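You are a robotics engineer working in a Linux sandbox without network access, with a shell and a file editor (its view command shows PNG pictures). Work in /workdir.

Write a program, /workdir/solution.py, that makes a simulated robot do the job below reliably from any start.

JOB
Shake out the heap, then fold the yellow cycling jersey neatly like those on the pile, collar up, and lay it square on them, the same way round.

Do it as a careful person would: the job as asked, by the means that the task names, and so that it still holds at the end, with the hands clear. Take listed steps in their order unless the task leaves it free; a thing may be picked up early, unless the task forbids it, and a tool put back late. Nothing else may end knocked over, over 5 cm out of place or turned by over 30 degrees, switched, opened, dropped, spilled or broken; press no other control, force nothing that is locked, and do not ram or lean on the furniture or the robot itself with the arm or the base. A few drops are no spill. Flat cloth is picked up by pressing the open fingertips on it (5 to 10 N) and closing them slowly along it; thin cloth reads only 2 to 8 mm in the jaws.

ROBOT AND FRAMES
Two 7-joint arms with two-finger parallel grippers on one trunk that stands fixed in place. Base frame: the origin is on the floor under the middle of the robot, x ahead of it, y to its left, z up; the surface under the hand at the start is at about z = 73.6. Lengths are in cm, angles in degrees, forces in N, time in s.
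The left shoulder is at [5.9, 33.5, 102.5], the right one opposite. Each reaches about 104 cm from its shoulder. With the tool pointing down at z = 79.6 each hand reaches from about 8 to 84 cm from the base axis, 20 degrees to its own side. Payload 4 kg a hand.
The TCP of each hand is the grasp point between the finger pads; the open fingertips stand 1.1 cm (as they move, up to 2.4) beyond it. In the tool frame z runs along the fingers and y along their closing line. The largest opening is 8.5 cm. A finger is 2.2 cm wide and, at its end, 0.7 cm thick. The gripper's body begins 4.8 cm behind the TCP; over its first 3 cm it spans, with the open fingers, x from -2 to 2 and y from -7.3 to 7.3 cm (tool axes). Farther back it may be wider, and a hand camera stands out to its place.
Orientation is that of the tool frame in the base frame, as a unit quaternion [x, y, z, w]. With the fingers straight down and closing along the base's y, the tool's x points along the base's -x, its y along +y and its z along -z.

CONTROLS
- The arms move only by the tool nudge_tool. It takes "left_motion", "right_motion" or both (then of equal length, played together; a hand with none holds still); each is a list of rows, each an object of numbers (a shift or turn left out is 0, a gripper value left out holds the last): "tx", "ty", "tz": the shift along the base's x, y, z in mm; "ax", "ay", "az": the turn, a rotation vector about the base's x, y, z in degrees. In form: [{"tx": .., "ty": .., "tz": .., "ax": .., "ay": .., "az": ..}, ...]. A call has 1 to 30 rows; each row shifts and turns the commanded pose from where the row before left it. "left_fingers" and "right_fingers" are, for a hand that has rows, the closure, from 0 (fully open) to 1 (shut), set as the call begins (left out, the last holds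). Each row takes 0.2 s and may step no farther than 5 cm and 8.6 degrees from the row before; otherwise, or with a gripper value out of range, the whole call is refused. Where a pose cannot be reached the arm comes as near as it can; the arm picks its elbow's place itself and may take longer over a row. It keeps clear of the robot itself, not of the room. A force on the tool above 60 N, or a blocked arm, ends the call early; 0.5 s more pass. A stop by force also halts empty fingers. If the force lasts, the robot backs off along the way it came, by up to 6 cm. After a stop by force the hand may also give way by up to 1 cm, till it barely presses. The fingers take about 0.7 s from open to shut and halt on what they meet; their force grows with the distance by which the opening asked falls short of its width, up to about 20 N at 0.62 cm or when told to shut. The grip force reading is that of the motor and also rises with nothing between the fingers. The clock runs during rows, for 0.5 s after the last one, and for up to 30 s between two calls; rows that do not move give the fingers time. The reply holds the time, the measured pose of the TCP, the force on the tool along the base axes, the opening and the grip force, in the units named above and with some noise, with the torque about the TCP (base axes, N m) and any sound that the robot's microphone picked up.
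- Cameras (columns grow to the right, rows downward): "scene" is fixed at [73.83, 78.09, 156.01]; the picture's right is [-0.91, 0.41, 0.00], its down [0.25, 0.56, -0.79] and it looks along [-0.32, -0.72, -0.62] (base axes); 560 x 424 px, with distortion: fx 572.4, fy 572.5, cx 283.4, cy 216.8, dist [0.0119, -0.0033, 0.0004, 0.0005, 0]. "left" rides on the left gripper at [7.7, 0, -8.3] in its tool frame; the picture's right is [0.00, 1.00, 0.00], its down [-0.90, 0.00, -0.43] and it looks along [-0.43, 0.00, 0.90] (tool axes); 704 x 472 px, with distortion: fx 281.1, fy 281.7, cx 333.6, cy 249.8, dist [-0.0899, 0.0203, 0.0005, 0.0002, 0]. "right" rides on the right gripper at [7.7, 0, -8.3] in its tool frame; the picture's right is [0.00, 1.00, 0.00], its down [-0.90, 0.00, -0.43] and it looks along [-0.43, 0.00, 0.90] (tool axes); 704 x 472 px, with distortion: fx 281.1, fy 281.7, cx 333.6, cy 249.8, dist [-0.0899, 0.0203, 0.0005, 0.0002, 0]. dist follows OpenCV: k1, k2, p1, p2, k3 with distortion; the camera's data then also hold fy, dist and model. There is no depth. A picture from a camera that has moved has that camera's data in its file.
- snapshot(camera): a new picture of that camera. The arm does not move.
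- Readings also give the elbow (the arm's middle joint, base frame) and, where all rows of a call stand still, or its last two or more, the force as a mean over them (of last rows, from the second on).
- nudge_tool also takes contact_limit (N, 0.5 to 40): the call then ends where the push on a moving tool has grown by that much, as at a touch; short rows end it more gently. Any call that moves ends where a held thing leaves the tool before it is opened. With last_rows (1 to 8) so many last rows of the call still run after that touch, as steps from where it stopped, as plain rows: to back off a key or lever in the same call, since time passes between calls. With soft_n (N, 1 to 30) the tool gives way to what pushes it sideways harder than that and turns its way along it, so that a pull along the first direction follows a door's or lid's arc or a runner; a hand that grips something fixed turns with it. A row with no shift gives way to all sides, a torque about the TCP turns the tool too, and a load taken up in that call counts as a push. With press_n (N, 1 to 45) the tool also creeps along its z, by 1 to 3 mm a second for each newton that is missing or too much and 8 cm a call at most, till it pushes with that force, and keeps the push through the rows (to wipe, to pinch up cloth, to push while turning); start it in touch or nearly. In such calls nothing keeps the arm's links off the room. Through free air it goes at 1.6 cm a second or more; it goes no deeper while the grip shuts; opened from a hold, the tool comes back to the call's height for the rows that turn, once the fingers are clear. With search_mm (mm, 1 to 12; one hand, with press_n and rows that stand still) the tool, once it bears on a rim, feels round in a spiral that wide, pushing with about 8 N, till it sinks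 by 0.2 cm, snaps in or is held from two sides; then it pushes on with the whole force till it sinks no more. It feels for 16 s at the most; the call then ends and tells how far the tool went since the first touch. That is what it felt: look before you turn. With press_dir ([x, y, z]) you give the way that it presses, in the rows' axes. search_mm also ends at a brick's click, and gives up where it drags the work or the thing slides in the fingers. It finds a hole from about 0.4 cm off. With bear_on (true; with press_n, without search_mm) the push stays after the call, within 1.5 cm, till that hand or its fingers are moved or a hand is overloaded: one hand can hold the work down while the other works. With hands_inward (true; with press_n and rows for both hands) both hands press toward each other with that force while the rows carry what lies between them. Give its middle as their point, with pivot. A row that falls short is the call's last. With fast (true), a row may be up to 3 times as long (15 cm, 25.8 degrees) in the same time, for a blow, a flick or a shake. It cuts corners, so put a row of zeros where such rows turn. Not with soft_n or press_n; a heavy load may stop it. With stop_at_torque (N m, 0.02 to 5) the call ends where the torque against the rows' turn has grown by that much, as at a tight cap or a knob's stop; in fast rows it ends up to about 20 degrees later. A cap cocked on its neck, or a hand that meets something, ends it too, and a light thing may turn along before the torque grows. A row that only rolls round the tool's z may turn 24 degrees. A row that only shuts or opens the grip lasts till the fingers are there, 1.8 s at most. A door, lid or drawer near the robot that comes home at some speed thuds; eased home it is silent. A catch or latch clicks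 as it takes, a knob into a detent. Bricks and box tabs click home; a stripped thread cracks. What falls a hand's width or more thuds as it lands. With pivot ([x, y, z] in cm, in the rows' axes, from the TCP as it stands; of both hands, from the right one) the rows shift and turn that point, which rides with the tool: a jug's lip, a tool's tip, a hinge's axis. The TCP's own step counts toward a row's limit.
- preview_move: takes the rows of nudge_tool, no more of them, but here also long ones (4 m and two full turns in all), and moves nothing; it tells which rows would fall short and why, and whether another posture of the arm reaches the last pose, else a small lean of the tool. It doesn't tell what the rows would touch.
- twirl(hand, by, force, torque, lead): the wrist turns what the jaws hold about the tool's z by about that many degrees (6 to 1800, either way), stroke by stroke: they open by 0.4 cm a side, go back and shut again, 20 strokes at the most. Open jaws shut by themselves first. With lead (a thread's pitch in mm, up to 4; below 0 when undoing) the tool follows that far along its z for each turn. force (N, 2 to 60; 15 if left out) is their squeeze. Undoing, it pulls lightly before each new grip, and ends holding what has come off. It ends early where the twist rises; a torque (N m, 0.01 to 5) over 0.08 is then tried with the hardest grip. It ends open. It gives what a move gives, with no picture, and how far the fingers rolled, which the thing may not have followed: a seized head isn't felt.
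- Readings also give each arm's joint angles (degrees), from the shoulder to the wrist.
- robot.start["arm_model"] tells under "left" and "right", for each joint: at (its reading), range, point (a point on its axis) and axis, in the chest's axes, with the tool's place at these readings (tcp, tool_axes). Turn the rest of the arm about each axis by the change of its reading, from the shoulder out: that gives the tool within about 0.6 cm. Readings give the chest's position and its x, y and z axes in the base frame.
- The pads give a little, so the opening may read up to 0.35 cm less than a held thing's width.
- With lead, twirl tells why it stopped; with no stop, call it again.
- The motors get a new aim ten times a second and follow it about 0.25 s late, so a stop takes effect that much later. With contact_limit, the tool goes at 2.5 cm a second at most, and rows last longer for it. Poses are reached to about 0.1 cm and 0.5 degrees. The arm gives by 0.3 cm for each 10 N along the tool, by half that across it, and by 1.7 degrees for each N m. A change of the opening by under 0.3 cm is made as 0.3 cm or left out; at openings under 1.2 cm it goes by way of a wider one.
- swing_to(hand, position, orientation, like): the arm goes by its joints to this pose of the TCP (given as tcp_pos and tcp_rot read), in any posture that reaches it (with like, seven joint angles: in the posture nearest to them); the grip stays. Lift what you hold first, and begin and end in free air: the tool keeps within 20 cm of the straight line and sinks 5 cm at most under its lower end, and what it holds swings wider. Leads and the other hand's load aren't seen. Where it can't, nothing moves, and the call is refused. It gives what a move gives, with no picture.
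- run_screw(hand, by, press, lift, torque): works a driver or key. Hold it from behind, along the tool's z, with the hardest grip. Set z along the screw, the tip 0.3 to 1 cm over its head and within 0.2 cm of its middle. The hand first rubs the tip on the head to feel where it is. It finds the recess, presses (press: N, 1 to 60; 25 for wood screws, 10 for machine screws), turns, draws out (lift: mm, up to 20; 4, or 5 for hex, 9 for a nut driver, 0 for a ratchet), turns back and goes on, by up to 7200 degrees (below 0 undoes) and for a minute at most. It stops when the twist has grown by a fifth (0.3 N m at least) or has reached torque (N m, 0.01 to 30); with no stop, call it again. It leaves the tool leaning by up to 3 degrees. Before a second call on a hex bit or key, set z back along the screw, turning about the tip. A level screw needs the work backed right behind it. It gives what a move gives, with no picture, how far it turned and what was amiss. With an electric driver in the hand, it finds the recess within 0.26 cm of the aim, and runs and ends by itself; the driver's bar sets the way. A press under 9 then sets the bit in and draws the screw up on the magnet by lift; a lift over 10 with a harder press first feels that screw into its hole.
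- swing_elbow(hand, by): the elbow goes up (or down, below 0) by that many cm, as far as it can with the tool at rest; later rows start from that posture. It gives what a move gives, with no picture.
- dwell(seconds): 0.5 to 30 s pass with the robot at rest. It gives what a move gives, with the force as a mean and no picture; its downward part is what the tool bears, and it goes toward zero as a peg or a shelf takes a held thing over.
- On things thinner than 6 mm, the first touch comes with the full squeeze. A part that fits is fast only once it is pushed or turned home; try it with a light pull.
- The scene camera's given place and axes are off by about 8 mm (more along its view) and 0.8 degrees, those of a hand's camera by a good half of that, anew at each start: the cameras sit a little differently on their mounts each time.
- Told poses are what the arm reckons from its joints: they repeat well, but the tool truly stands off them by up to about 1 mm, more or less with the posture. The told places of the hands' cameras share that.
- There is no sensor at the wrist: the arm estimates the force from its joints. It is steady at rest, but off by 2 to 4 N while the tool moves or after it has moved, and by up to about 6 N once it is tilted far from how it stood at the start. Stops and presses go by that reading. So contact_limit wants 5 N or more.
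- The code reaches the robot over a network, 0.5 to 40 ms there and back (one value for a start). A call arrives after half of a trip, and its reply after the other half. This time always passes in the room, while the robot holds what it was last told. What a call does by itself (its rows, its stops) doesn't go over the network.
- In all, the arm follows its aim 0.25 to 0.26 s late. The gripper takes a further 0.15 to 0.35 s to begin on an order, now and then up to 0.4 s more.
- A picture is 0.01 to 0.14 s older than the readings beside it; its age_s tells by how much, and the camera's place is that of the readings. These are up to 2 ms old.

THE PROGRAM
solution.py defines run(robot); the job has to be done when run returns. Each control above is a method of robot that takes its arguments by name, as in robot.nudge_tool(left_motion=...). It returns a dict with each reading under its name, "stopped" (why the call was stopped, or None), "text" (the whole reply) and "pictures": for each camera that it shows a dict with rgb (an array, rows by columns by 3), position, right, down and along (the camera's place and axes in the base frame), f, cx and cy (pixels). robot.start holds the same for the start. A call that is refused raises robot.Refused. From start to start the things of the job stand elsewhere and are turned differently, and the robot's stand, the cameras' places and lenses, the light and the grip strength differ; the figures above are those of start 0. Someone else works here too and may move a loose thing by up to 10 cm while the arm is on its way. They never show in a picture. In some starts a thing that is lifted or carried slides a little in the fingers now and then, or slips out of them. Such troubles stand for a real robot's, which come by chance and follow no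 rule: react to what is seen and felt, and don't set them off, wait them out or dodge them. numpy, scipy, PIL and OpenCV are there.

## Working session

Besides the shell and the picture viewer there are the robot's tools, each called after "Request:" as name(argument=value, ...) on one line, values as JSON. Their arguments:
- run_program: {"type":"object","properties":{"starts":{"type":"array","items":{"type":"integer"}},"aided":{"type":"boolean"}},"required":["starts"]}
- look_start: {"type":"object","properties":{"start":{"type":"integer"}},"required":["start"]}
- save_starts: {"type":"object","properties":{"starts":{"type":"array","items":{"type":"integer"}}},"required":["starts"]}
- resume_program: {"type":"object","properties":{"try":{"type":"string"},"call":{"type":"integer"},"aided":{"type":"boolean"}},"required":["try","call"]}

Start 0 reads:
time_s: 0.0
left_tcp_pos: [50.03, 21.16, 102.79]
left_tcp_rot: [0.0, 1.0, 0.0, -0.001]
left_ft_force: [0.0, 0.0, 0.0]
left_ft_torque: [0.0, 0.0, 0.0]
left_gripper_width: 8.53
left_finger_force: 0.1
left_joint angles: [-12.0, 26.8, -42.4, 82.4, 18.1, 77.8, 148.9]
left_elbow: [23.99, 37.59, 140.2]
right_tcp_pos: [44.48, -11.8, 105.88]
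right_tcp_rot: [0.0, 1.0, 0.0, 0.0]
right_ft_force: [0.0, 0.0, 0.0]
right_ft_torque: [0.0, 0.0, 0.0]
right_gripper_width: 8.53
right_finger_force: 0.0
right_joint angles: [4.5, 21.7, -35.9, 81.5, 12.7, 80.8, 139.5]
right_elbow: [21.19, -32.5, 141.71]
chest position: [-0.01, 0.01, 102.46]
chest axes: [[1.0, 0.0, 0.0], [0.0, 1.0, 0.0], [0.0, 0.0, 1.0]]
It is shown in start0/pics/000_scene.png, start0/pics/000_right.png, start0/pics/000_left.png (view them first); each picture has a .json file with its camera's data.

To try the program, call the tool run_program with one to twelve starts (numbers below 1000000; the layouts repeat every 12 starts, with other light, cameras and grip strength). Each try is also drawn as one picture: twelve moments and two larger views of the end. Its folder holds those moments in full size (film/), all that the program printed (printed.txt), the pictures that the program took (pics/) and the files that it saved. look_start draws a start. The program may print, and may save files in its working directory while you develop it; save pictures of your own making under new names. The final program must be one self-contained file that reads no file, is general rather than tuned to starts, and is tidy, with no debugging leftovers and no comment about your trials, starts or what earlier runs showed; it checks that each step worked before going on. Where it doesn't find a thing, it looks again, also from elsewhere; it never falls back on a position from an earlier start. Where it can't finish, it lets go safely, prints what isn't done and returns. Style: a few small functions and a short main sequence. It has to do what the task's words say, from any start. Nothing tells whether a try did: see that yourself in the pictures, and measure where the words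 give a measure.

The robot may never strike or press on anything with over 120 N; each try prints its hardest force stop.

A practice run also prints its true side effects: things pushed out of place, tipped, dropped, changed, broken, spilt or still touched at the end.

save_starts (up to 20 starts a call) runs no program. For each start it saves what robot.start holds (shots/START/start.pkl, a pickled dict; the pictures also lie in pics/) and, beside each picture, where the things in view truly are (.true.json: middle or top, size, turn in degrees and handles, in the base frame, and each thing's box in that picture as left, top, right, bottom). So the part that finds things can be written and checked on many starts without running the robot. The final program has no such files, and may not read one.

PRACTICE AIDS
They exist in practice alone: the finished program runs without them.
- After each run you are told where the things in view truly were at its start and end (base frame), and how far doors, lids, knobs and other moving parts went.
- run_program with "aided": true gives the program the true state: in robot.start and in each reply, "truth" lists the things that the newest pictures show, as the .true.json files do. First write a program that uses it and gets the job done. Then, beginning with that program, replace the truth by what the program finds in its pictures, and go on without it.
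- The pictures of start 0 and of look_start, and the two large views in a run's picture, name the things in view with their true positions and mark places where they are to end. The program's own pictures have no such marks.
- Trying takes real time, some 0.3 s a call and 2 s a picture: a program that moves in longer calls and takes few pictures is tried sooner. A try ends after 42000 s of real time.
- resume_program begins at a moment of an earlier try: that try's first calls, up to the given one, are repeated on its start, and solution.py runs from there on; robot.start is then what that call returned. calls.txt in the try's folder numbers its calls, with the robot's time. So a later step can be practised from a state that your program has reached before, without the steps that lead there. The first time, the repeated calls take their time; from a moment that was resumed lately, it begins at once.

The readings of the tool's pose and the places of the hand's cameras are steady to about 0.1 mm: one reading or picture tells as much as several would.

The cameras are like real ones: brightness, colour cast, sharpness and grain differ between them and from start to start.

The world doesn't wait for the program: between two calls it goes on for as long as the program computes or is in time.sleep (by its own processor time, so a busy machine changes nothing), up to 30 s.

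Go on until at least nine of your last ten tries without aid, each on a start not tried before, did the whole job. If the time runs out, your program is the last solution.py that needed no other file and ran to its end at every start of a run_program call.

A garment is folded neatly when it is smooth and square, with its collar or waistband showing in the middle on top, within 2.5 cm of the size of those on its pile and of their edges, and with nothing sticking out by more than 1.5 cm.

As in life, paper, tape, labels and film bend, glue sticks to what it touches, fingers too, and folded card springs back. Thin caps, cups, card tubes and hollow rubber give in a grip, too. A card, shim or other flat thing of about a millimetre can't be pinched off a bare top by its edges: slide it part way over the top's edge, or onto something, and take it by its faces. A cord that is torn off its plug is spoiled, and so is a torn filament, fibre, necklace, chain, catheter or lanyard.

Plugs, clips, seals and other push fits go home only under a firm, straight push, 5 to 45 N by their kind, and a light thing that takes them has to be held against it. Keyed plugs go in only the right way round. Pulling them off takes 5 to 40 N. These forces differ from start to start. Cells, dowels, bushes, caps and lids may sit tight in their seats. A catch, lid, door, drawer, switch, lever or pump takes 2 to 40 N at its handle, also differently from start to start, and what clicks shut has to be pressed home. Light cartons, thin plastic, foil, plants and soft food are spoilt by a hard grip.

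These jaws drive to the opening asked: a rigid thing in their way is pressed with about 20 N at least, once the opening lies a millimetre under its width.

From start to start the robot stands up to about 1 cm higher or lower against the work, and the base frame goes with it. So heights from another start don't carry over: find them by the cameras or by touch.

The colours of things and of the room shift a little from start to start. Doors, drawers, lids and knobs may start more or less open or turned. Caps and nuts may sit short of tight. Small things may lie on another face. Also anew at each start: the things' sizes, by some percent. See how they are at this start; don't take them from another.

```bash
cd /workdir; ls -laR . | head -50; cat start0/pics/*.json; nproc; free -g; python3 -c "import cv2, scipy, numpy; print(cv2.__version__, scipy.__version__, numpy.__version__)"; pip list 2>/dev/null
```

```text
.:
total 16
drwxr-xr-x  4 agent agent 4096 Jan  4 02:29 .
drwxr-xr-x 22 root  root  4096 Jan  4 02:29 ..
drwxr-xr-x  2 agent agent 4096 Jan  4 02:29 pics
drwxr-xr-x  3 agent agent 4096 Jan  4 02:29 start0

./pics:
total 8
drwxr-xr-x 2 agent agent 4096 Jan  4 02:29 .
drwxr-xr-x 4 agent agent 4096 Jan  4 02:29 ..

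./start0:
total 12
drwxr-xr-x 3 agent agent 4096 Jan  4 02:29 .
drwxr-xr-x 4 agent agent 4096 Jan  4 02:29 ..
drwxr-xr-x 2 agent agent 4096 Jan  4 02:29 pics

./start0/pics:
total 1148
drwxr-xr-x 2 agent agent   4096 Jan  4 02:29 .
drwxr-xr-x 3 agent agent   4096 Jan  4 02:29 ..
-rw-r--r-- 1 agent agent    268 Jan  1  1970 000_left.json
-rw-r--r-- 1 agent agent 463417 Jan  1  1970 000_left.png
-rw-r--r-- 1 agent agent    270 Jan  1  1970 000_right.json
-rw-r--r-- 1 agent agent 385299 Jan  1  1970 000_right.png
-rw-r--r-- 1 agent agent    273 Jan  1  1970 000_scene.json
-rw-r--r-- 1 agent agent 297651 Jan  1  1970 000_scene.png
{"position": [42.43, 21.26, 111.07], "right": [0.0, 1.0, 0.0003], "down": [0.9027, -0.0002, 0.4303], "along": [0.4303, 0.0003, -0.9027], "f": 281.1, "cx": 333.6, "cy": 249.8, "fy": 281.7, "dist": [-0.0899, 0.0203, 0.0005, 0.0002, 0], "model": "radial", "age_s": 0.044}{"position": [36.66, -11.74, 114.08], "right": [0.0005, 1.0, 0.0], "down": [0.9019, -0.0005, 0.4318], "along": [0.4318, -0.0002, -0.9019], "f": 281.1, "cx": 333.6, "cy": 249.8, "fy": 281.7, "dist": [-0.0899, 0.0203, 0.0005, 0.0002, 0], "model": "radial", "age_s": 0.037}{"position": [73.83, 78.09, 156.01], "right": [-0.9122, 0.4098, 0.0], "down": [0.2536, 0.5645, -0.7855], "along": [-0.3219, -0.7165, -0.6189], "f": 572.4, "cx": 283.4, "cy": 216.8, "fy": 572.5, "dist": [0.0119, -0.0033, 0.0004, 0.0005, 0], "model": "radial", "age_s": 0.03}2
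               total        used        free      shared  buff/cache   available
Mem:               3           0           3           0           0           3
Swap:              0           0           0
4.12.0 1.16.1 2.3.5
```

View /workdir/start0/pics/000_scene.png

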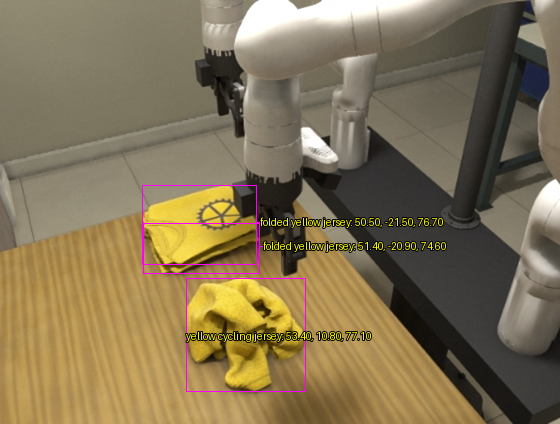

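View /workdir/start0/pics/000_left.png

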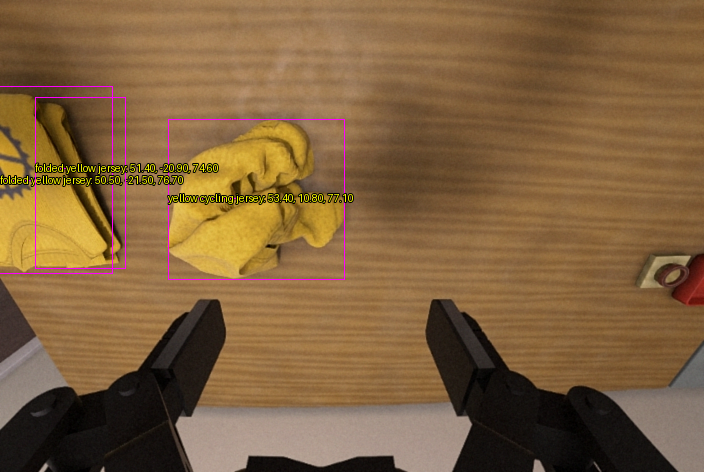

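View /workdir/start0/pics/000_right.png

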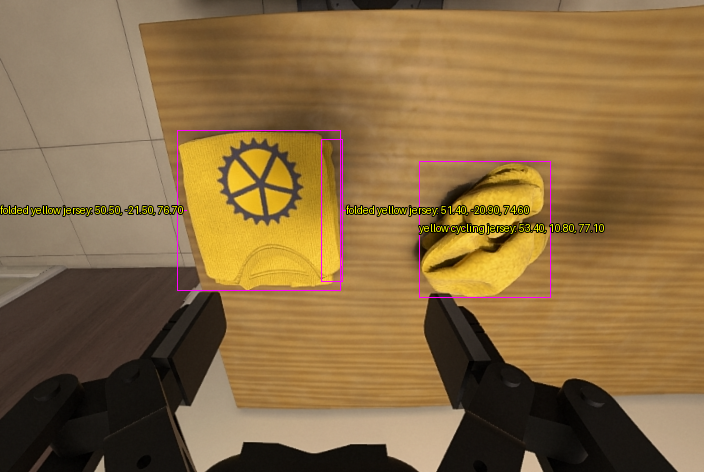

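Request:
save_starts(starts=[0,1,2,3,4,5,6,7,8,9,10,11,12,13,14,15,16,17,18,19])

```text
shots/0: start.pkl, pics/000_scene.true.json, pics/000_right.true.json, pics/000_left.true.json
shots/1: start.pkl, pics/000_scene.true.json, pics/000_right.true.json, pics/000_left.true.json
shots/2: start.pkl, pics/000_scene.true.json, pics/000_right.true.json, pics/000_left.true.json
shots/3: start.pkl, pics/000_scene.true.json, pics/000_right.true.json, pics/000_left.true.json
shots/4: start.pkl, pics/000_scene.true.json, pics/000_right.true.json, pics/000_left.true.json
shots/5: start.pkl, pics/000_scene.true.json, pics/000_right.true.json, pics/000_left.true.json
shots/6: start.pkl, pics/000_scene.true.json, pics/000_right.true.json, pics/000_left.true.json
shots/7: start.pkl, pics/000_scene.true.json, pics/000_right.true.json, pics/000_left.true.json
shots/8: start.pkl, pics/000_scene.true.json, pics/000_right.true.json, pics/000_left.true.json
shots/9: start.pkl, pics/000_scene.true.json, pics/000_right.true.json, pics/000_left.true.json
shots/10: start.pkl, pics/000_scene.true.json, pics/000_right.true.json, pics/000_left.true.json
shots/11: start.pkl, pics/000_scene.true.json, pics/000_right.true.json, pics/000_left.true.json
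shots/12: start.pkl, pics/000_scene.true.json, pics/000_right.true.json, pics/000_left.true.json
shots/13: start.pkl, pics/000_scene.true.json, pics/000_right.true.json, pics/000_left.true.json
shots/14: start.pkl, pics/000_scene.true.json, pics/000_right.true.json, pics/000_left.true.json
shots/15: start.pkl, pics/000_scene.true.json, pics/000_right.true.json, pics/000_left.true.json
shots/16: start.pkl, pics/000_scene.true.json, pics/000_right.true.json, pics/000_left.true.json
shots/17: start.pkl, pics/000_scene.true.json, pics/000_right.true.json, pics/000_left.true.json
shots/18: start.pkl, pics/000_scene.true.json, pics/000_right.true.json, pics/000_left.true.json
shots/19: start.pkl, pics/000_scene.true.json, pics/000_right.true.json, pics/000_left.true.json
```

```bash
cd /workdir; ls shots/0 shots/0/pics; cat shots/0/pics/*.true.json; python3 -c "
import pickle
d=pickle.load(open('shots/0/start.pkl','rb'))
for k,v in d.items():
    if k!='pictures': print(k, v)
print({k:{kk:(vv if kk!='rgb' else vv.shape) for kk,vv in v.items()} for k,v in d['pictures'].items()})
"
mkdir -p tmp; python3 -c "
import pickle, numpy as np, cv2
for cam in ['scene','left','right']:
    ims=[]
    for s in range(12):
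        d=pickle.load(open(f'shots/{s}/start.pkl','rb'))
        im=np.array(d['pictures'][cam]['rgb'])[:,:,::-1].copy()
        im=cv2.resize(im,(500,int(500*im.shape[0]/im.shape[1])))
        cv2.putText(im,str(s),(10,30),0,1,(0,0,255),2)
        ims.append(im)
    cv2.imwrite(f'tmp/all_{cam}.png',np.vstack([np.hstack(ims[i:i+4]) for i in (0,4,8)]))
"
```

```text
shots/0:
pics
start.pkl

shots/0/pics:
000_left.json
000_left.png
000_left.true.json
000_right.json
000_right.png
000_right.true.json
000_scene.json
000_scene.png
000_scene.true.json
{"time_s": 0.0, "things": [{"name": "yellow cycling jersey", "centre": [53.4, 10.8, 77.1], "corners": [[43.1, 16.9, 73.8], [56.0, 1.2, 79.5], [62.6, 7.9, 76.7], [55.1, 23.1, 74.1]], "top_z": 83.8, "own_corners": [[54.0, 4.4, 73.7], [50.9, 10.6, 73.7], [57.4, 20.7, 73.7], [57.8, 12.1, 73.7]], "lies_open": 0.17, "neck": [55.9, 11.8, 81.2], "box": [168, 119, 344, 279]}, {"name": "folded yellow jersey", "centre": [50.5, -21.5, 76.7], "size": [21.5, 24.4, 2.1], "yaw": -86.0, "tilt": 0, "foot_top_z": [75.7, 77.7], "box": [-39, 86, 112, 273]}, {"name": "folded yellow jersey", "centre": [51.4, -20.9, 74.6], "size": [21.5, 24.4, 2.1], "yaw": -89.0, "tilt": 0, "foot_top_z": [73.4, 75.8], "box": [35, 97, 125, 268]}]}{"time_s": 0.0, "things": [{"name": "yellow cycling jersey", "centre": [53.4, 10.8, 77.1], "corners": [[43.1, 16.9, 73.8], [56.0, 1.2, 79.5], [62.6, 7.9, 76.7], [55.1, 23.1, 74.1]], "top_z": 83.8, "own_corners": [[54.0, 4.4, 73.7], [50.9, 10.6, 73.7], [57.4, 20.7, 73.7], [57.8, 12.1, 73.7]], "lies_open": 0.17, "neck": [55.9, 11.8, 81.2], "box": [419, 161, 550, 297]}, {"name": "folded yellow jersey", "centre": [50.5, -21.5, 76.7], "size": [21.5, 24.4, 2.1], "yaw": -86.0, "tilt": 0, "foot_top_z": [75.7, 77.7], "box": [177, 130, 340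, 290]}, {"name": "folded yellow jersey", "centre": [51.4, -20.9, 74.6], "size": [21.5, 24.4, 2.1], "yaw": -89.0, "tilt": 0, "foot_top_z": [73.4, 75.8], "box": [321, 139, 342, 281]}]}{"time_s": 0.0, "things": [{"name": "yellow cycling jersey", "centre": [53.4, 10.8, 77.1], "corners": [[43.1, 16.9, 73.8], [56.0, 1.2, 79.5], [62.6, 7.9, 76.7], [55.1, 23.1, 74.1]], "top_z": 83.8, "own_corners": [[54.0, 4.4, 73.7], [50.9, 10.6, 73.7], [57.4, 20.7, 73.7], [57.8, 12.1, 73.7]], "lies_open": 0.17, "neck": [55.9, 11.8, 81.2], "box": [186, 278, 305, 391]}, {"name": "folded yellow jersey", "centre": [50.5, -21.5, 76.7], "size": [21.5, 24.4, 2.1], "yaw": -86.0, "tilt": 0, "foot_top_z": [75.7, 77.7], "box": [142, 185, 256, 264]}, {"name": "folded yellow jersey", "centre": [51.4, -20.9, 74.6], "size": [21.5, 24.4, 2.1], "yaw": -89.0, "tilt": 0, "foot_top_z": [73.4, 75.8], "box": [143, 223, 259, 273]}]}stopped None
text time_s: 0.0
left_tcp_pos: [50.03, 21.16, 102.79]
left_tcp_rot: [0.0, 1.0, 0.0, -0.001]
left_ft_force: [0.0, 0.0, 0.0]
left_ft_torque: [0.0, 0.0, 0.0]
left_gripper_width: 8.53
left_finger_force: 0.1
left_joint angles: [-12.0, 26.8, -42.4, 82.4, 18.1, 77.8, 148.9]
left_elbow: [23.99, 37.59, 140.2]
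right_tcp_pos: [44.48, -11.8, 105.88]
right_tcp_rot: [0.0, 1.0, 0.0, 0.0]
right_ft_force: [0.0, 0.0, 0.0]
right_ft_torque: [0.0, 0.0, 0.0]
right_gripper_width: 8.53
right_finger_force: 0.0
right_joint angles: [4.5, 21.7, -35.9, 81.5, 12.7, 80.8, 139.5]
right_elbow: [21.19, -32.5, 141.71]
chest position: [-0.01, 0.01, 102.46]
chest axes: [[1.0, 0.0, 0.0], [0.0, 1.0, 0.0], [0.0, 0.0, 1.0]]
time_s 0.0
left_tcp_pos [50.03, 21.16, 102.79]
left_tcp_rot [0.0, 1.0, 0.0, -0.001]
left_ft_force [0.0, 0.0, 0.0]
left_ft_torque [0.0, 0.0, 0.0]
left_gripper_width 8.53
left_finger_force 0.1
left_joint angles [-12.0, 26.8, -42.4, 82.4, 18.1, 77.8, 148.9]
left_elbow [23.99, 37.59, 140.2]
right_tcp_pos [44.48, -11.8, 105.88]
right_tcp_rot [0.0, 1.0, 0.0, 0.0]
right_ft_force [0.0, 0.0, 0.0]
right_ft_torque [0.0, 0.0, 0.0]
right_gripper_width 8.53
right_finger_force 0.0
right_joint angles [4.5, 21.7, -35.9, 81.5, 12.7, 80.8, 139.5]
right_elbow [21.19, -32.5, 141.71]
chest position [-0.01, 0.01, 102.46]
chest axes [[1.0, 0.0, 0.0], [0.0, 1.0, 0.0], [0.0, 0.0, 1.0]]
arm_model {'left': {'at': [-12.04, 26.82, -42.36, 82.41, 18.12, 77.78, 148.93], 'range': [[-175.0, 175.0], [-126.0, 126.0], [-175.0, 175.0], [2.0, 145.0], [-175.0, 175.0], [-117.0, 117.0], [-175.0, 175.0]], 'point': [[6.0, 33.0, -12.84], [5.89, 33.53, 0.0], [15.04, 36.13, 18.77], [24.05, 37.57, 37.74], [41.21, 26.52, 33.5], [50.07, 21.16, 31.25], [50.05, 21.15, 14.51]], 'axis': [[0.0, 0.0, -1.0], [-0.2086, 0.978, 0.0], [0.4413, 0.0941, 0.8924], [0.4339, 0.8481, -0.304], [0.8369, -0.5044, -0.2126], [0.5162, 0.8565, -0.0001], [-0.0009, 0.0004, -1.0]], 'slides': [False, False, False, False, False, False, False], 'tcp': [50.03, 21.16, 0.3], 'tool_axes': [[-1.0, 0.0001, 0.0009], [0.0001, 1.0, 0.0004], [-0.0009, 0.0004, -1.0]]}, 'right':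 {'at': [4.52, 21.75, -35.85, 81.5, 12.72, 80.76, 139.51], 'range': [[-175.0, 175.0], [-126.0, 126.0], [-175.0, 175.0], [2.0, 145.0], [-175.0, 175.0], [-117.0, 117.0], [-175.0, 175.0]], 'point': [[6.0, -33.0, -12.84], [6.04, -33.54, 0.0], [13.86, -33.56, 19.54], [21.25, -32.46, 39.22], [36.52, -18.62, 36.03], [44.47, -11.82, 34.33], [44.47, -11.8, 17.59]], 'axis': [[0.0, 0.0, 1.0], [-0.0787, 0.9969, 0.0], [-0.3694, -0.0292, -0.9288], [-0.6062, 0.7652, 0.217], [-0.7512, -0.6404, 0.1598], [-0.6488, 0.761, -0.0003], [-0.0008, -0.0003, 1.0]], 'slides': [False, False, False, False, False, False, False], 'tcp': [44.48, -11.8, 3.38], 'tool_axes': [[-1.0, 0.0006, -0.0008], [0.0006, 1.0, 0.0003], [0.0008, 0.0003, -1.0]]}}
{'scene': {'position': array([ 73.83,  78.09, 156.01]), 'right': array([-0.9122,  0.4098,  0.    ]), 'down': array([ 0.2536,  0.5645, -0.7855]), 'along': array([-0.3219, -0.7165, -0.6189]), 'f': 572.4, 'cx': 283.4, 'cy': 216.8, 'fy': 572.5, 'dist': array([ 0.0119, -0.0033,  0.0004,  0.0005,  0.    ]), 'model': 'radial', 'age_s': 0.03, 'rgb': (424, 560, 3)}, 'right': {'position': array([ 36.66, -11.74, 114.08]), 'right': array([5.e-04, 1.e+00, 0.e+00]), 'down': array([ 9.019e-01, -5.000e-04,  4.318e-01]), 'along': array([ 4.318e-01, -2.000e-04, -9.019e-01]), 'f': 281.1, 'cx': 333.6, 'cy': 249.8, 'fy': 281.7, 'dist': array([-0.0899,  0.0203,  0.0005,  0.0002,  0.    ]), 'model': 'radial', 'age_s': 0.037, 'rgb': (472, 704, 3)}, 'left': {'position': array([ 42.43,  21.26, 111.07]), 'right': array([0.e+00, 1.e+00, 3.e-04]), 'down': array([ 9.027e-01, -2.000e-04,  4.303e-01]), 'along': array([ 4.303e-01,  3.000e-04, -9.027e-01]), 'f': 281.1, 'cx': 333.6, 'cy': 249.8, 'fy': 281.7, 'dist': array([-0.0899,  0.0203,  0.0005,  0.0002,  0.    ]), 'model': 'radial', 'age_s':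 0.044, 'rgb': (472, 704, 3)}}
```

View /workdir/tmp/all_scene.png

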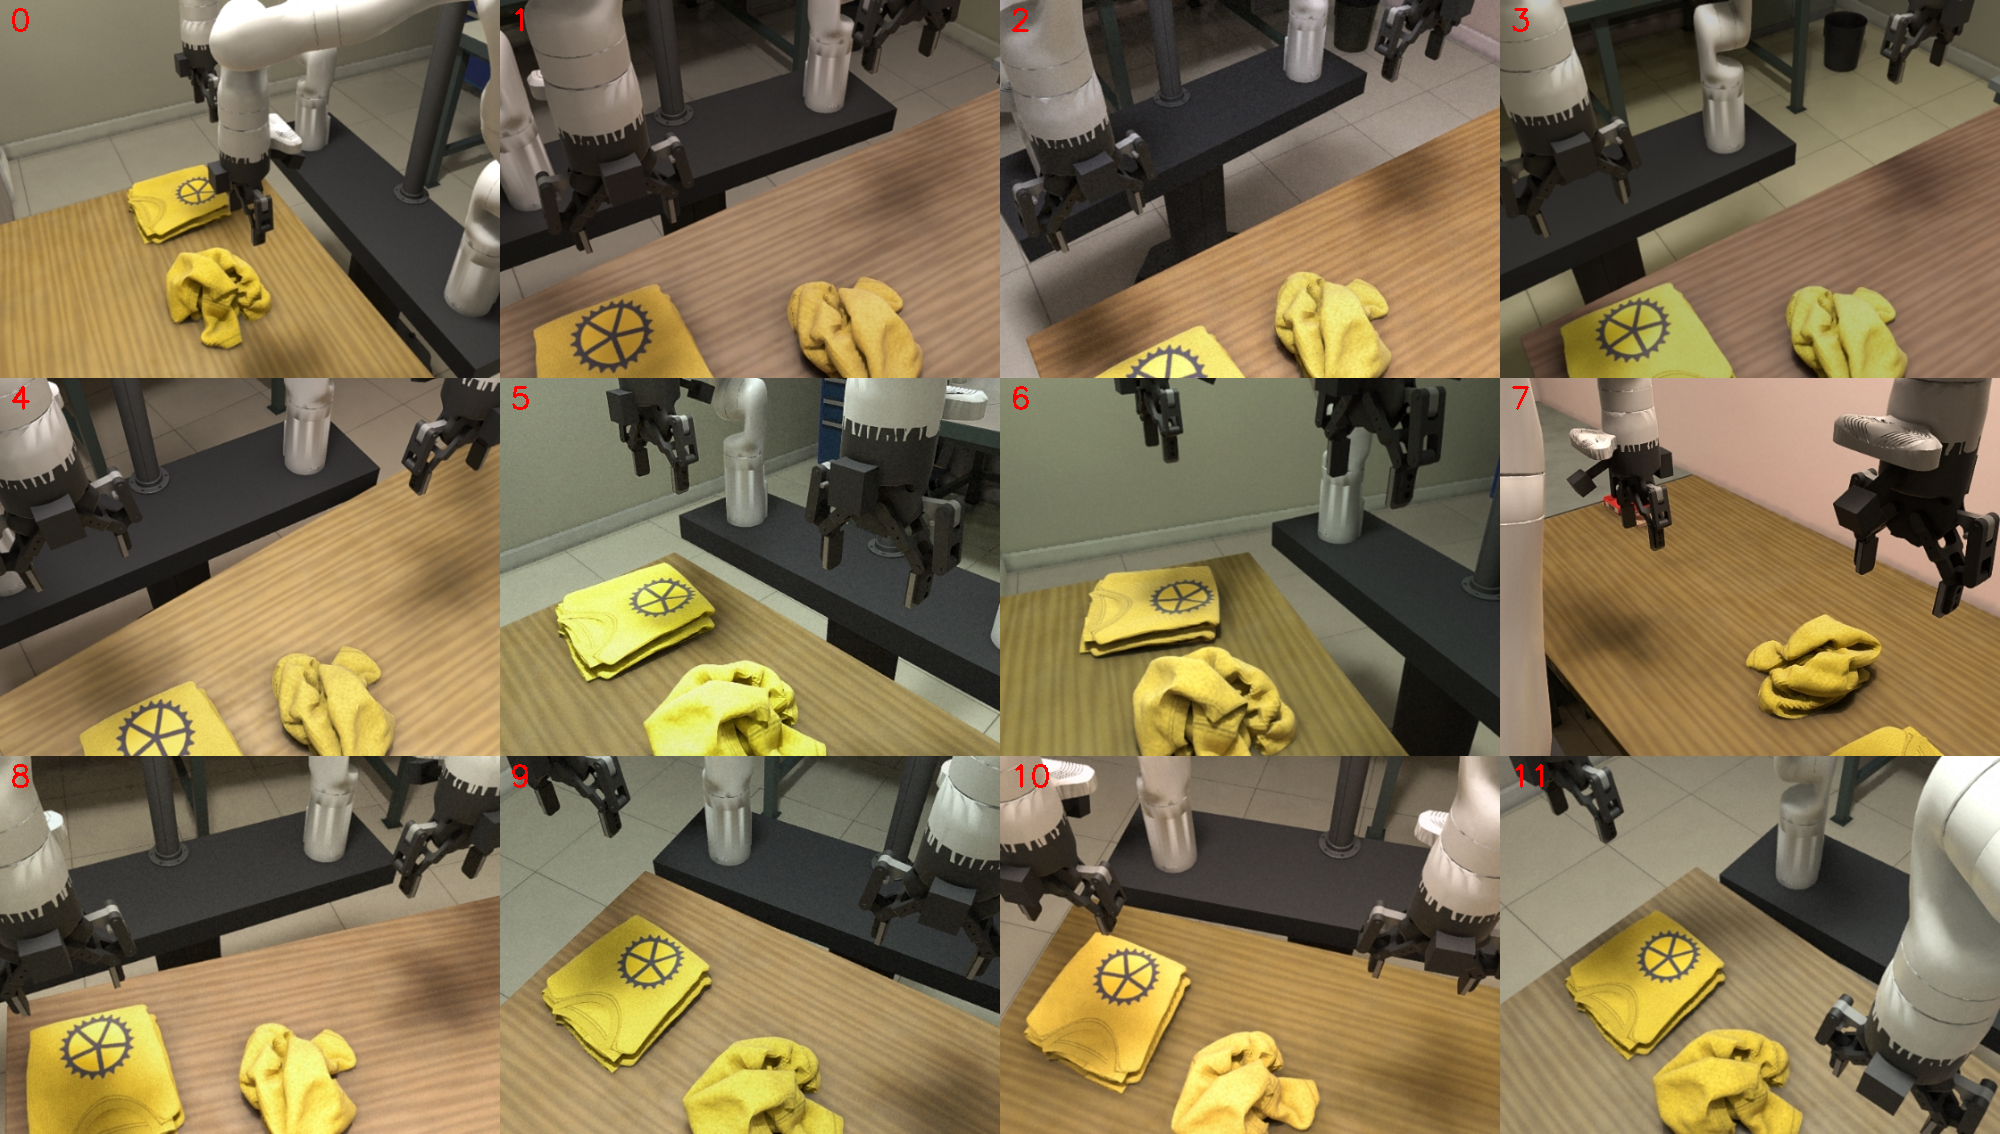

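View /workdir/tmp/all_left.png

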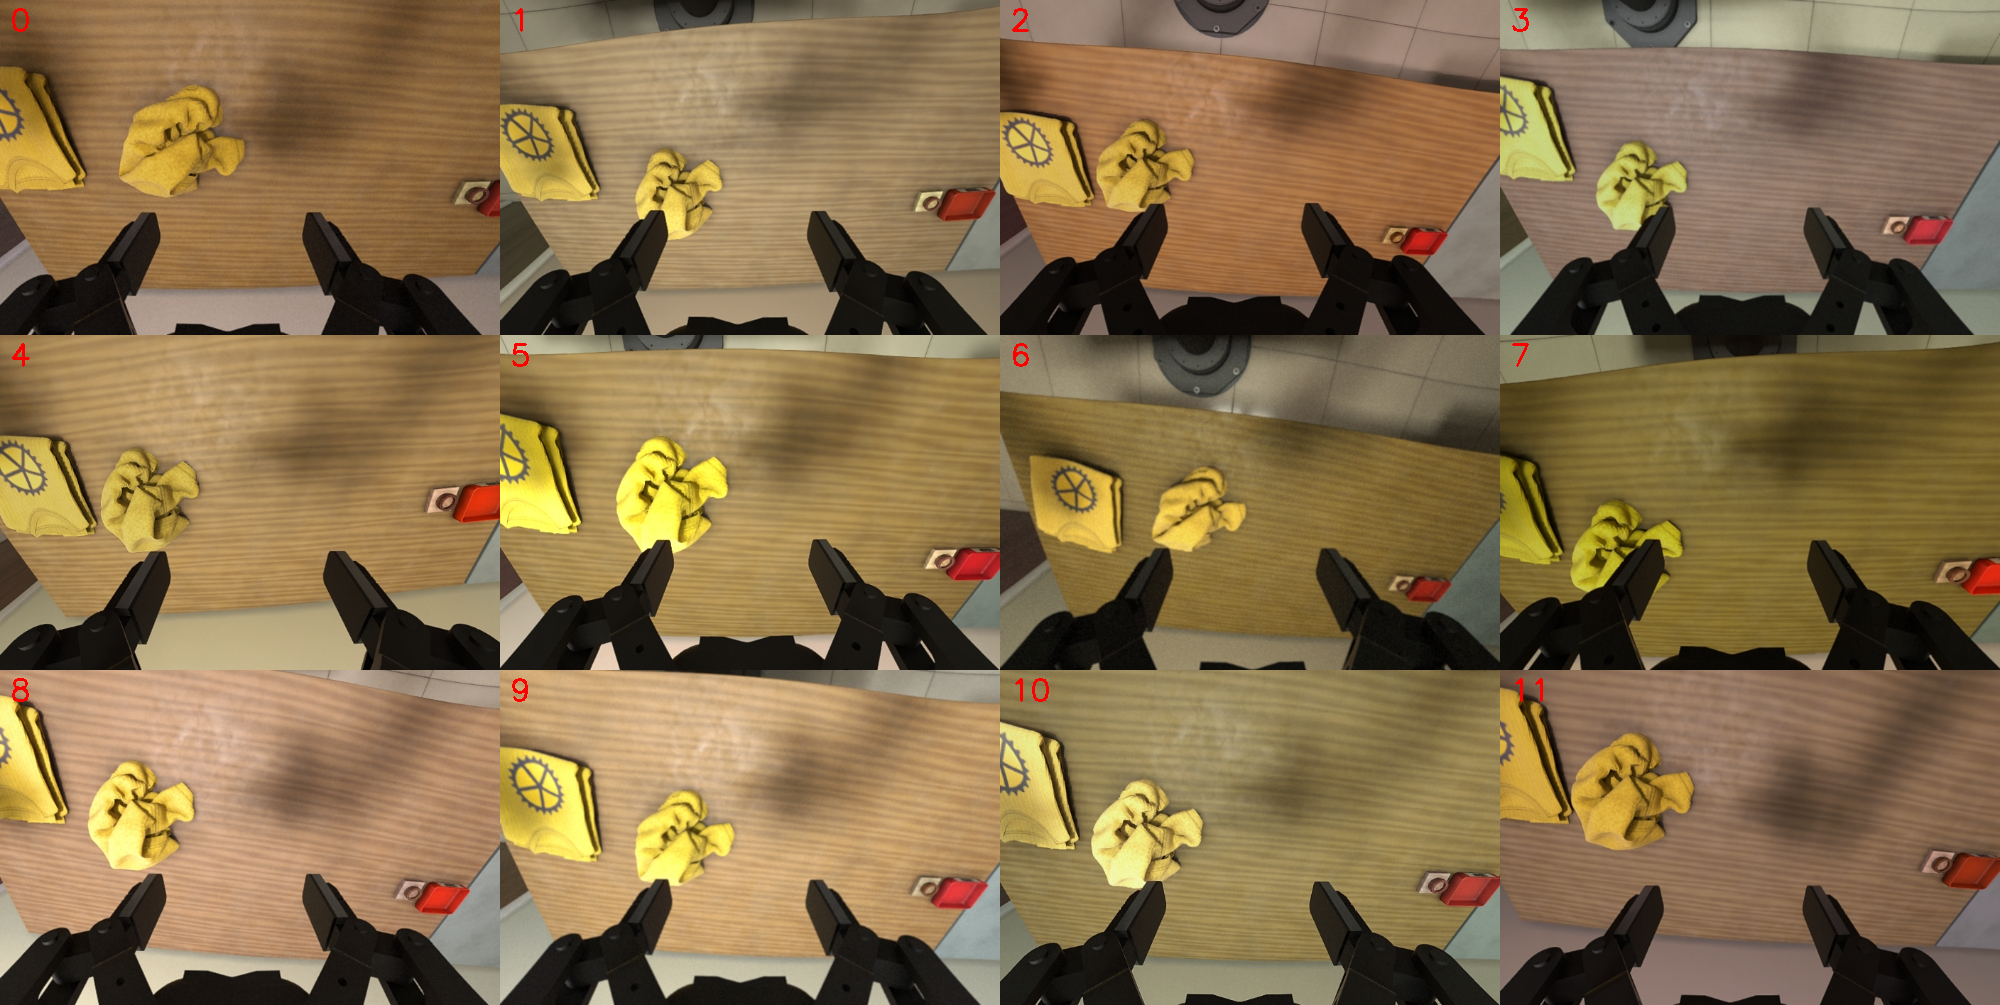

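View /workdir/tmp/all_right.png

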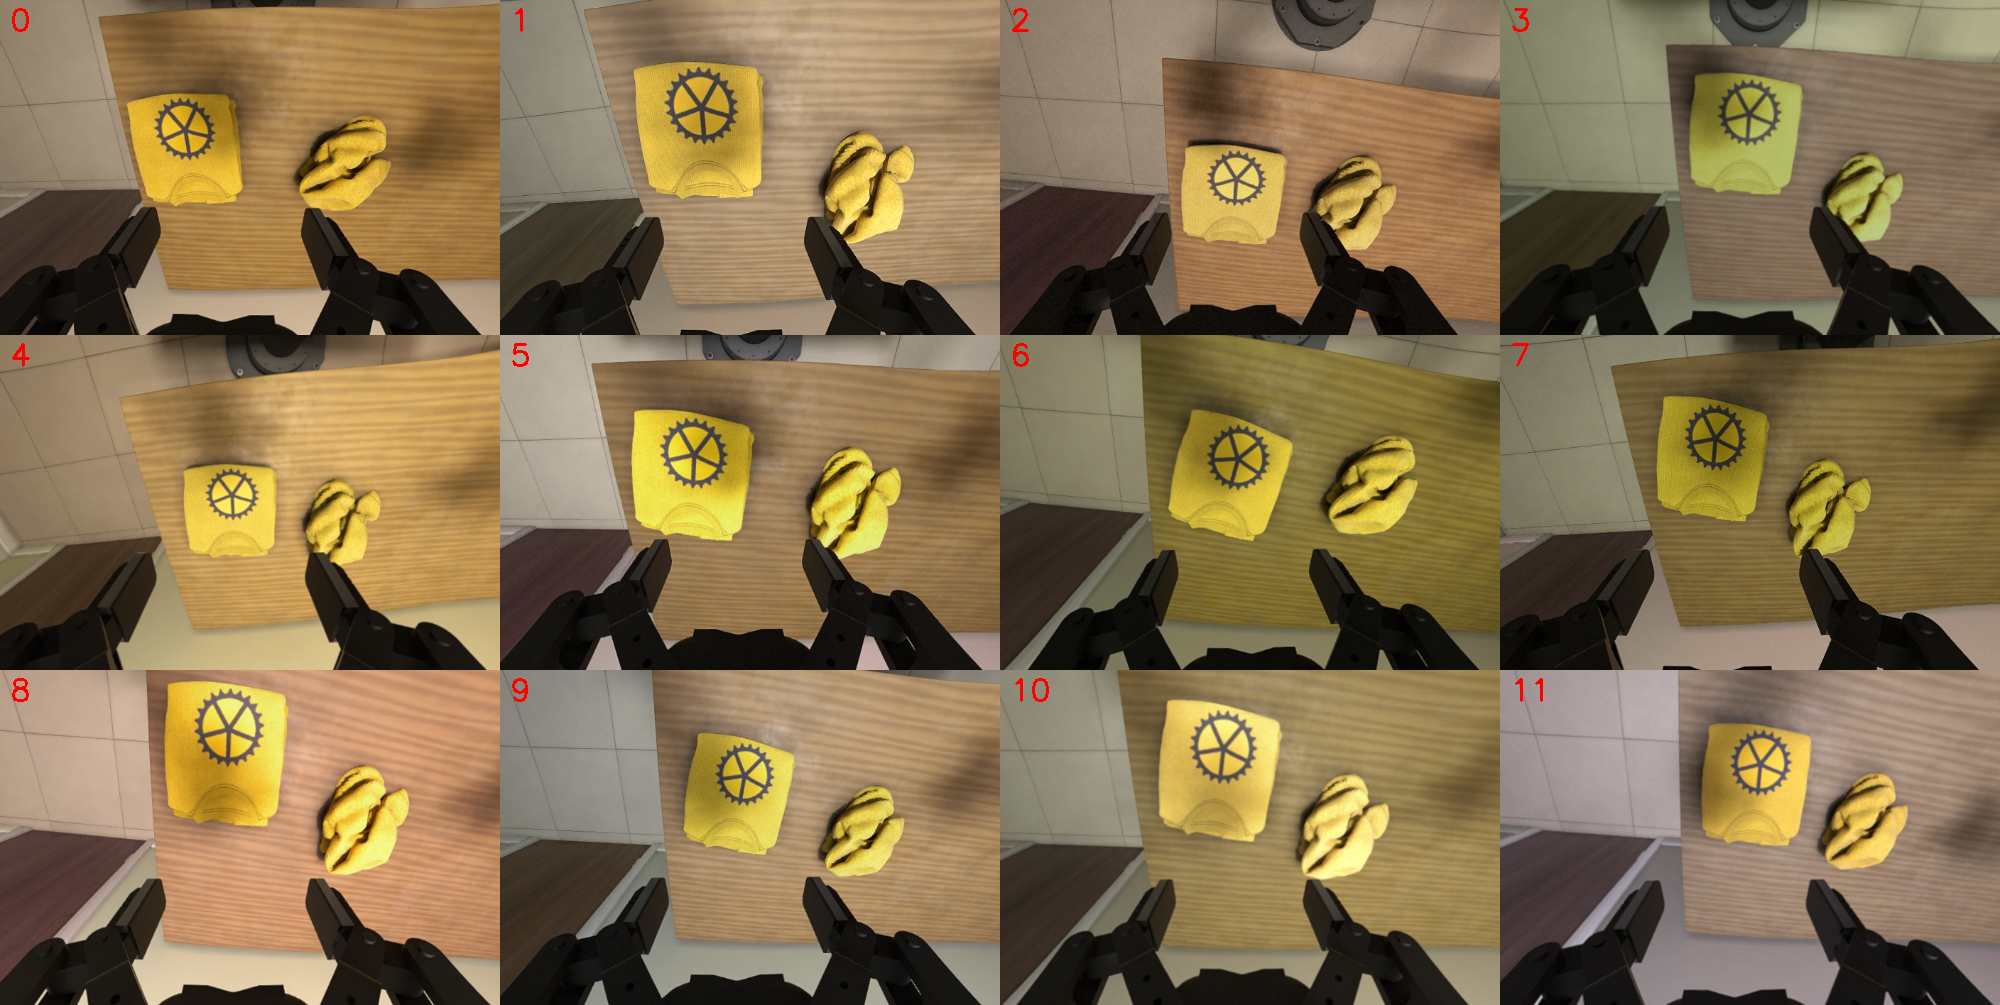

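```bash
cd /workdir; python3 -c "
import json,pickle
for s in range(20):
    seen={}
    for c in ['scene','left','right']:
        for t in json.load(open(f'shots/{s}/pics/000_{c}.true.json'))['things']:
            t.pop('box'); seen[json.dumps(t)]=t
    d=pickle.load(open(f'shots/{s}/start.pkl','rb'))
    p=d['pictures']['scene']
    print(s,d['left_tcp_pos'],d['right_tcp_pos'],p['position'],p['along'],p['f'],p['rgb'].shape, d['pictures']['left']['f'],d['pictures']['left']['rgb'].shape, d['chest position'])
    for t in seen.values(): print('    ',{k:v for k,v in t.items() if k in ('name','centre','size','yaw','foot_top_z','top_z')})
"
```

```text
0 [50.03, 21.16, 102.79] [44.48, -11.8, 105.88] [ 73.83  78.09 156.01] [-0.3219 -0.7165 -0.6189] 572.4 (424, 560, 3) 281.1 (472, 704, 3) [-0.01, 0.01, 102.46]
     {'name': 'yellow cycling jersey', 'centre': [53.4, 10.8, 77.1], 'top_z': 83.8}
     {'name': 'folded yellow jersey', 'centre': [50.5, -21.5, 76.7], 'size': [21.5, 24.4, 2.1], 'yaw': -86.0, 'foot_top_z': [75.7, 77.7]}
     {'name': 'folded yellow jersey', 'centre': [51.4, -20.9, 74.6], 'size': [21.5, 24.4, 2.1], 'yaw': -89.0, 'foot_top_z': [73.4, 75.8]}
1 [42.89, 16.59, 108.54] [49.12, -23.29, 102.04] [ 88.05 -28.22 141.68] [-0.6365  0.3463 -0.6891] 572.4 (424, 560, 3) 281.1 (472, 704, 3) [0.01, 0.01, 102.48]
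     {'name': 'yellow cycling jersey', 'centre': [60.5, 2.0, 77.5], 'top_z': 84.3}
     {'name': 'folded yellow jersey', 'centre': [49.8, -29.1, 77.1], 'size': [21.5, 24.4, 2.1], 'yaw': -90.0, 'foot_top_z': [76.1, 78.2]}
     {'name': 'folded yellow jersey', 'centre': [50.7, -29.0, 75.0], 'size': [21.5, 24.4, 2.1], 'yaw': -92.0, 'foot_top_z': [73.9, 76.2]}
2 [53.95, 6.42, 109.29] [48.62, -39.65, 103.11] [ 89.97 -49.93 146.87] [-0.5522  0.4401 -0.7081] 572.4 (424, 560, 3) 281.1 (472, 704, 3) [-0.01, 0.0, 102.48]
     {'name': 'yellow cycling jersey', 'centre': [65.1, -15.5, 77.4], 'top_z': 84.2}
     {'name': 'folded yellow jersey', 'centre': [62.6, -40.8, 77.1], 'size': [21.5, 24.4, 2.1], 'yaw': -95.0, 'foot_top_z': [76.0, 78.1]}
     {'name': 'folded yellow jersey', 'centre': [63.5, -40.5, 75.0], 'size': [21.5, 24.4, 2.1], 'yaw': -98.0, 'foot_top_z': [73.8, 76.2]}
3 [47.13, 42.4, 108.85] [44.94, -9.66, 106.48] [ 90.56 -17.43 145.45] [-0.6098  0.4126 -0.6767] 572.4 (424, 560, 3) 281.1 (472, 704, 3) [-0.01, 0.02, 102.51]
     {'name': 'yellow cycling jersey', 'centre': [62.7, 18.5, 77.7], 'top_z': 84.5}
     {'name': 'folded yellow jersey', 'centre': [48.0, -8.3, 77.3], 'size': [21.5, 24.4, 2.1], 'yaw': -94.0, 'foot_top_z': [76.3, 78.4]}
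     {'name': 'folded yellow jersey', 'centre': [48.9, -8.3, 75.2], 'size': [21.5, 24.4, 2.1], 'yaw': -96.0, 'foot_top_z': [74.1, 76.4]}
4 [48.23, 25.24, 107.21] [41.46, -19.78, 109.73] [ 79.6  -18.57 151.07] [-0.5245  0.2856 -0.8021] 572.4 (424, 560, 3) 281.1 (472, 704, 3) [0.0, -0.01, 102.48]
     {'name': 'yellow cycling jersey', 'centre': [58.0, 5.3, 76.9], 'top_z': 83.6}
     {'name': 'folded yellow jersey', 'centre': [54.5, -20.7, 76.5], 'size': [21.5, 24.4, 2.1], 'yaw': -89.0, 'foot_top_z': [75.4, 77.5]}
     {'name': 'folded yellow jersey', 'centre': [55.4, -20.8, 74.4], 'size': [21.5, 24.4, 2.1], 'yaw': -91.0, 'foot_top_z': [73.2, 75.6]}
5 [46.38, 28.25, 103.31] [45.41, -7.23, 103.32] [ 82.59  51.02 129.12] [-0.5894 -0.6059 -0.5343] 572.4 (424, 560, 3) 281.1 (472, 704, 3) [0.0, -0.01, 102.46]
     {'name': 'yellow cycling jersey', 'centre': [53.8, 15.2, 78.2], 'top_z': 84.9}
     {'name': 'folded yellow jersey', 'centre': [48.3, -15.5, 77.8], 'size': [21.5, 24.4, 2.1], 'yaw': -98.0, 'foot_top_z': [76.8, 78.8]}
     {'name': 'folded yellow jersey', 'centre': [49.3, -15.9, 75.7], 'size': [21.5, 24.4, 2.1], 'yaw': -100.0, 'foot_top_z': [74.5, 76.9]}
6 [42.21, 18.28, 110.74] [50.55, -20.01, 105.09] [ 72.72  54.51 127.3 ] [-0.3895 -0.7695 -0.5062] 572.4 (424, 560, 3) 281.1 (472, 704, 3) [-0.0, -0.0, 102.48]
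     {'name': 'yellow cycling jersey', 'centre': [55.8, 7.5, 77.2], 'top_z': 83.9}
     {'name': 'folded yellow jersey', 'centre': [54.1, -21.9, 76.8], 'size': [21.5, 24.4, 2.1], 'yaw': -107.0, 'foot_top_z': [75.8, 77.8]}
     {'name': 'folded yellow jersey', 'centre': [55.0, -22.4, 74.7], 'size': [21.5, 24.4, 2.1], 'yaw': -109.0, 'foot_top_z': [73.5, 75.9]}Traceback (most recent call last):
  File "<string>", line 7, in <module>
    t.pop('box'); seen[json.dumps(t)]=t
    ~~~~~^^^^^^^
KeyError: 'box'
```

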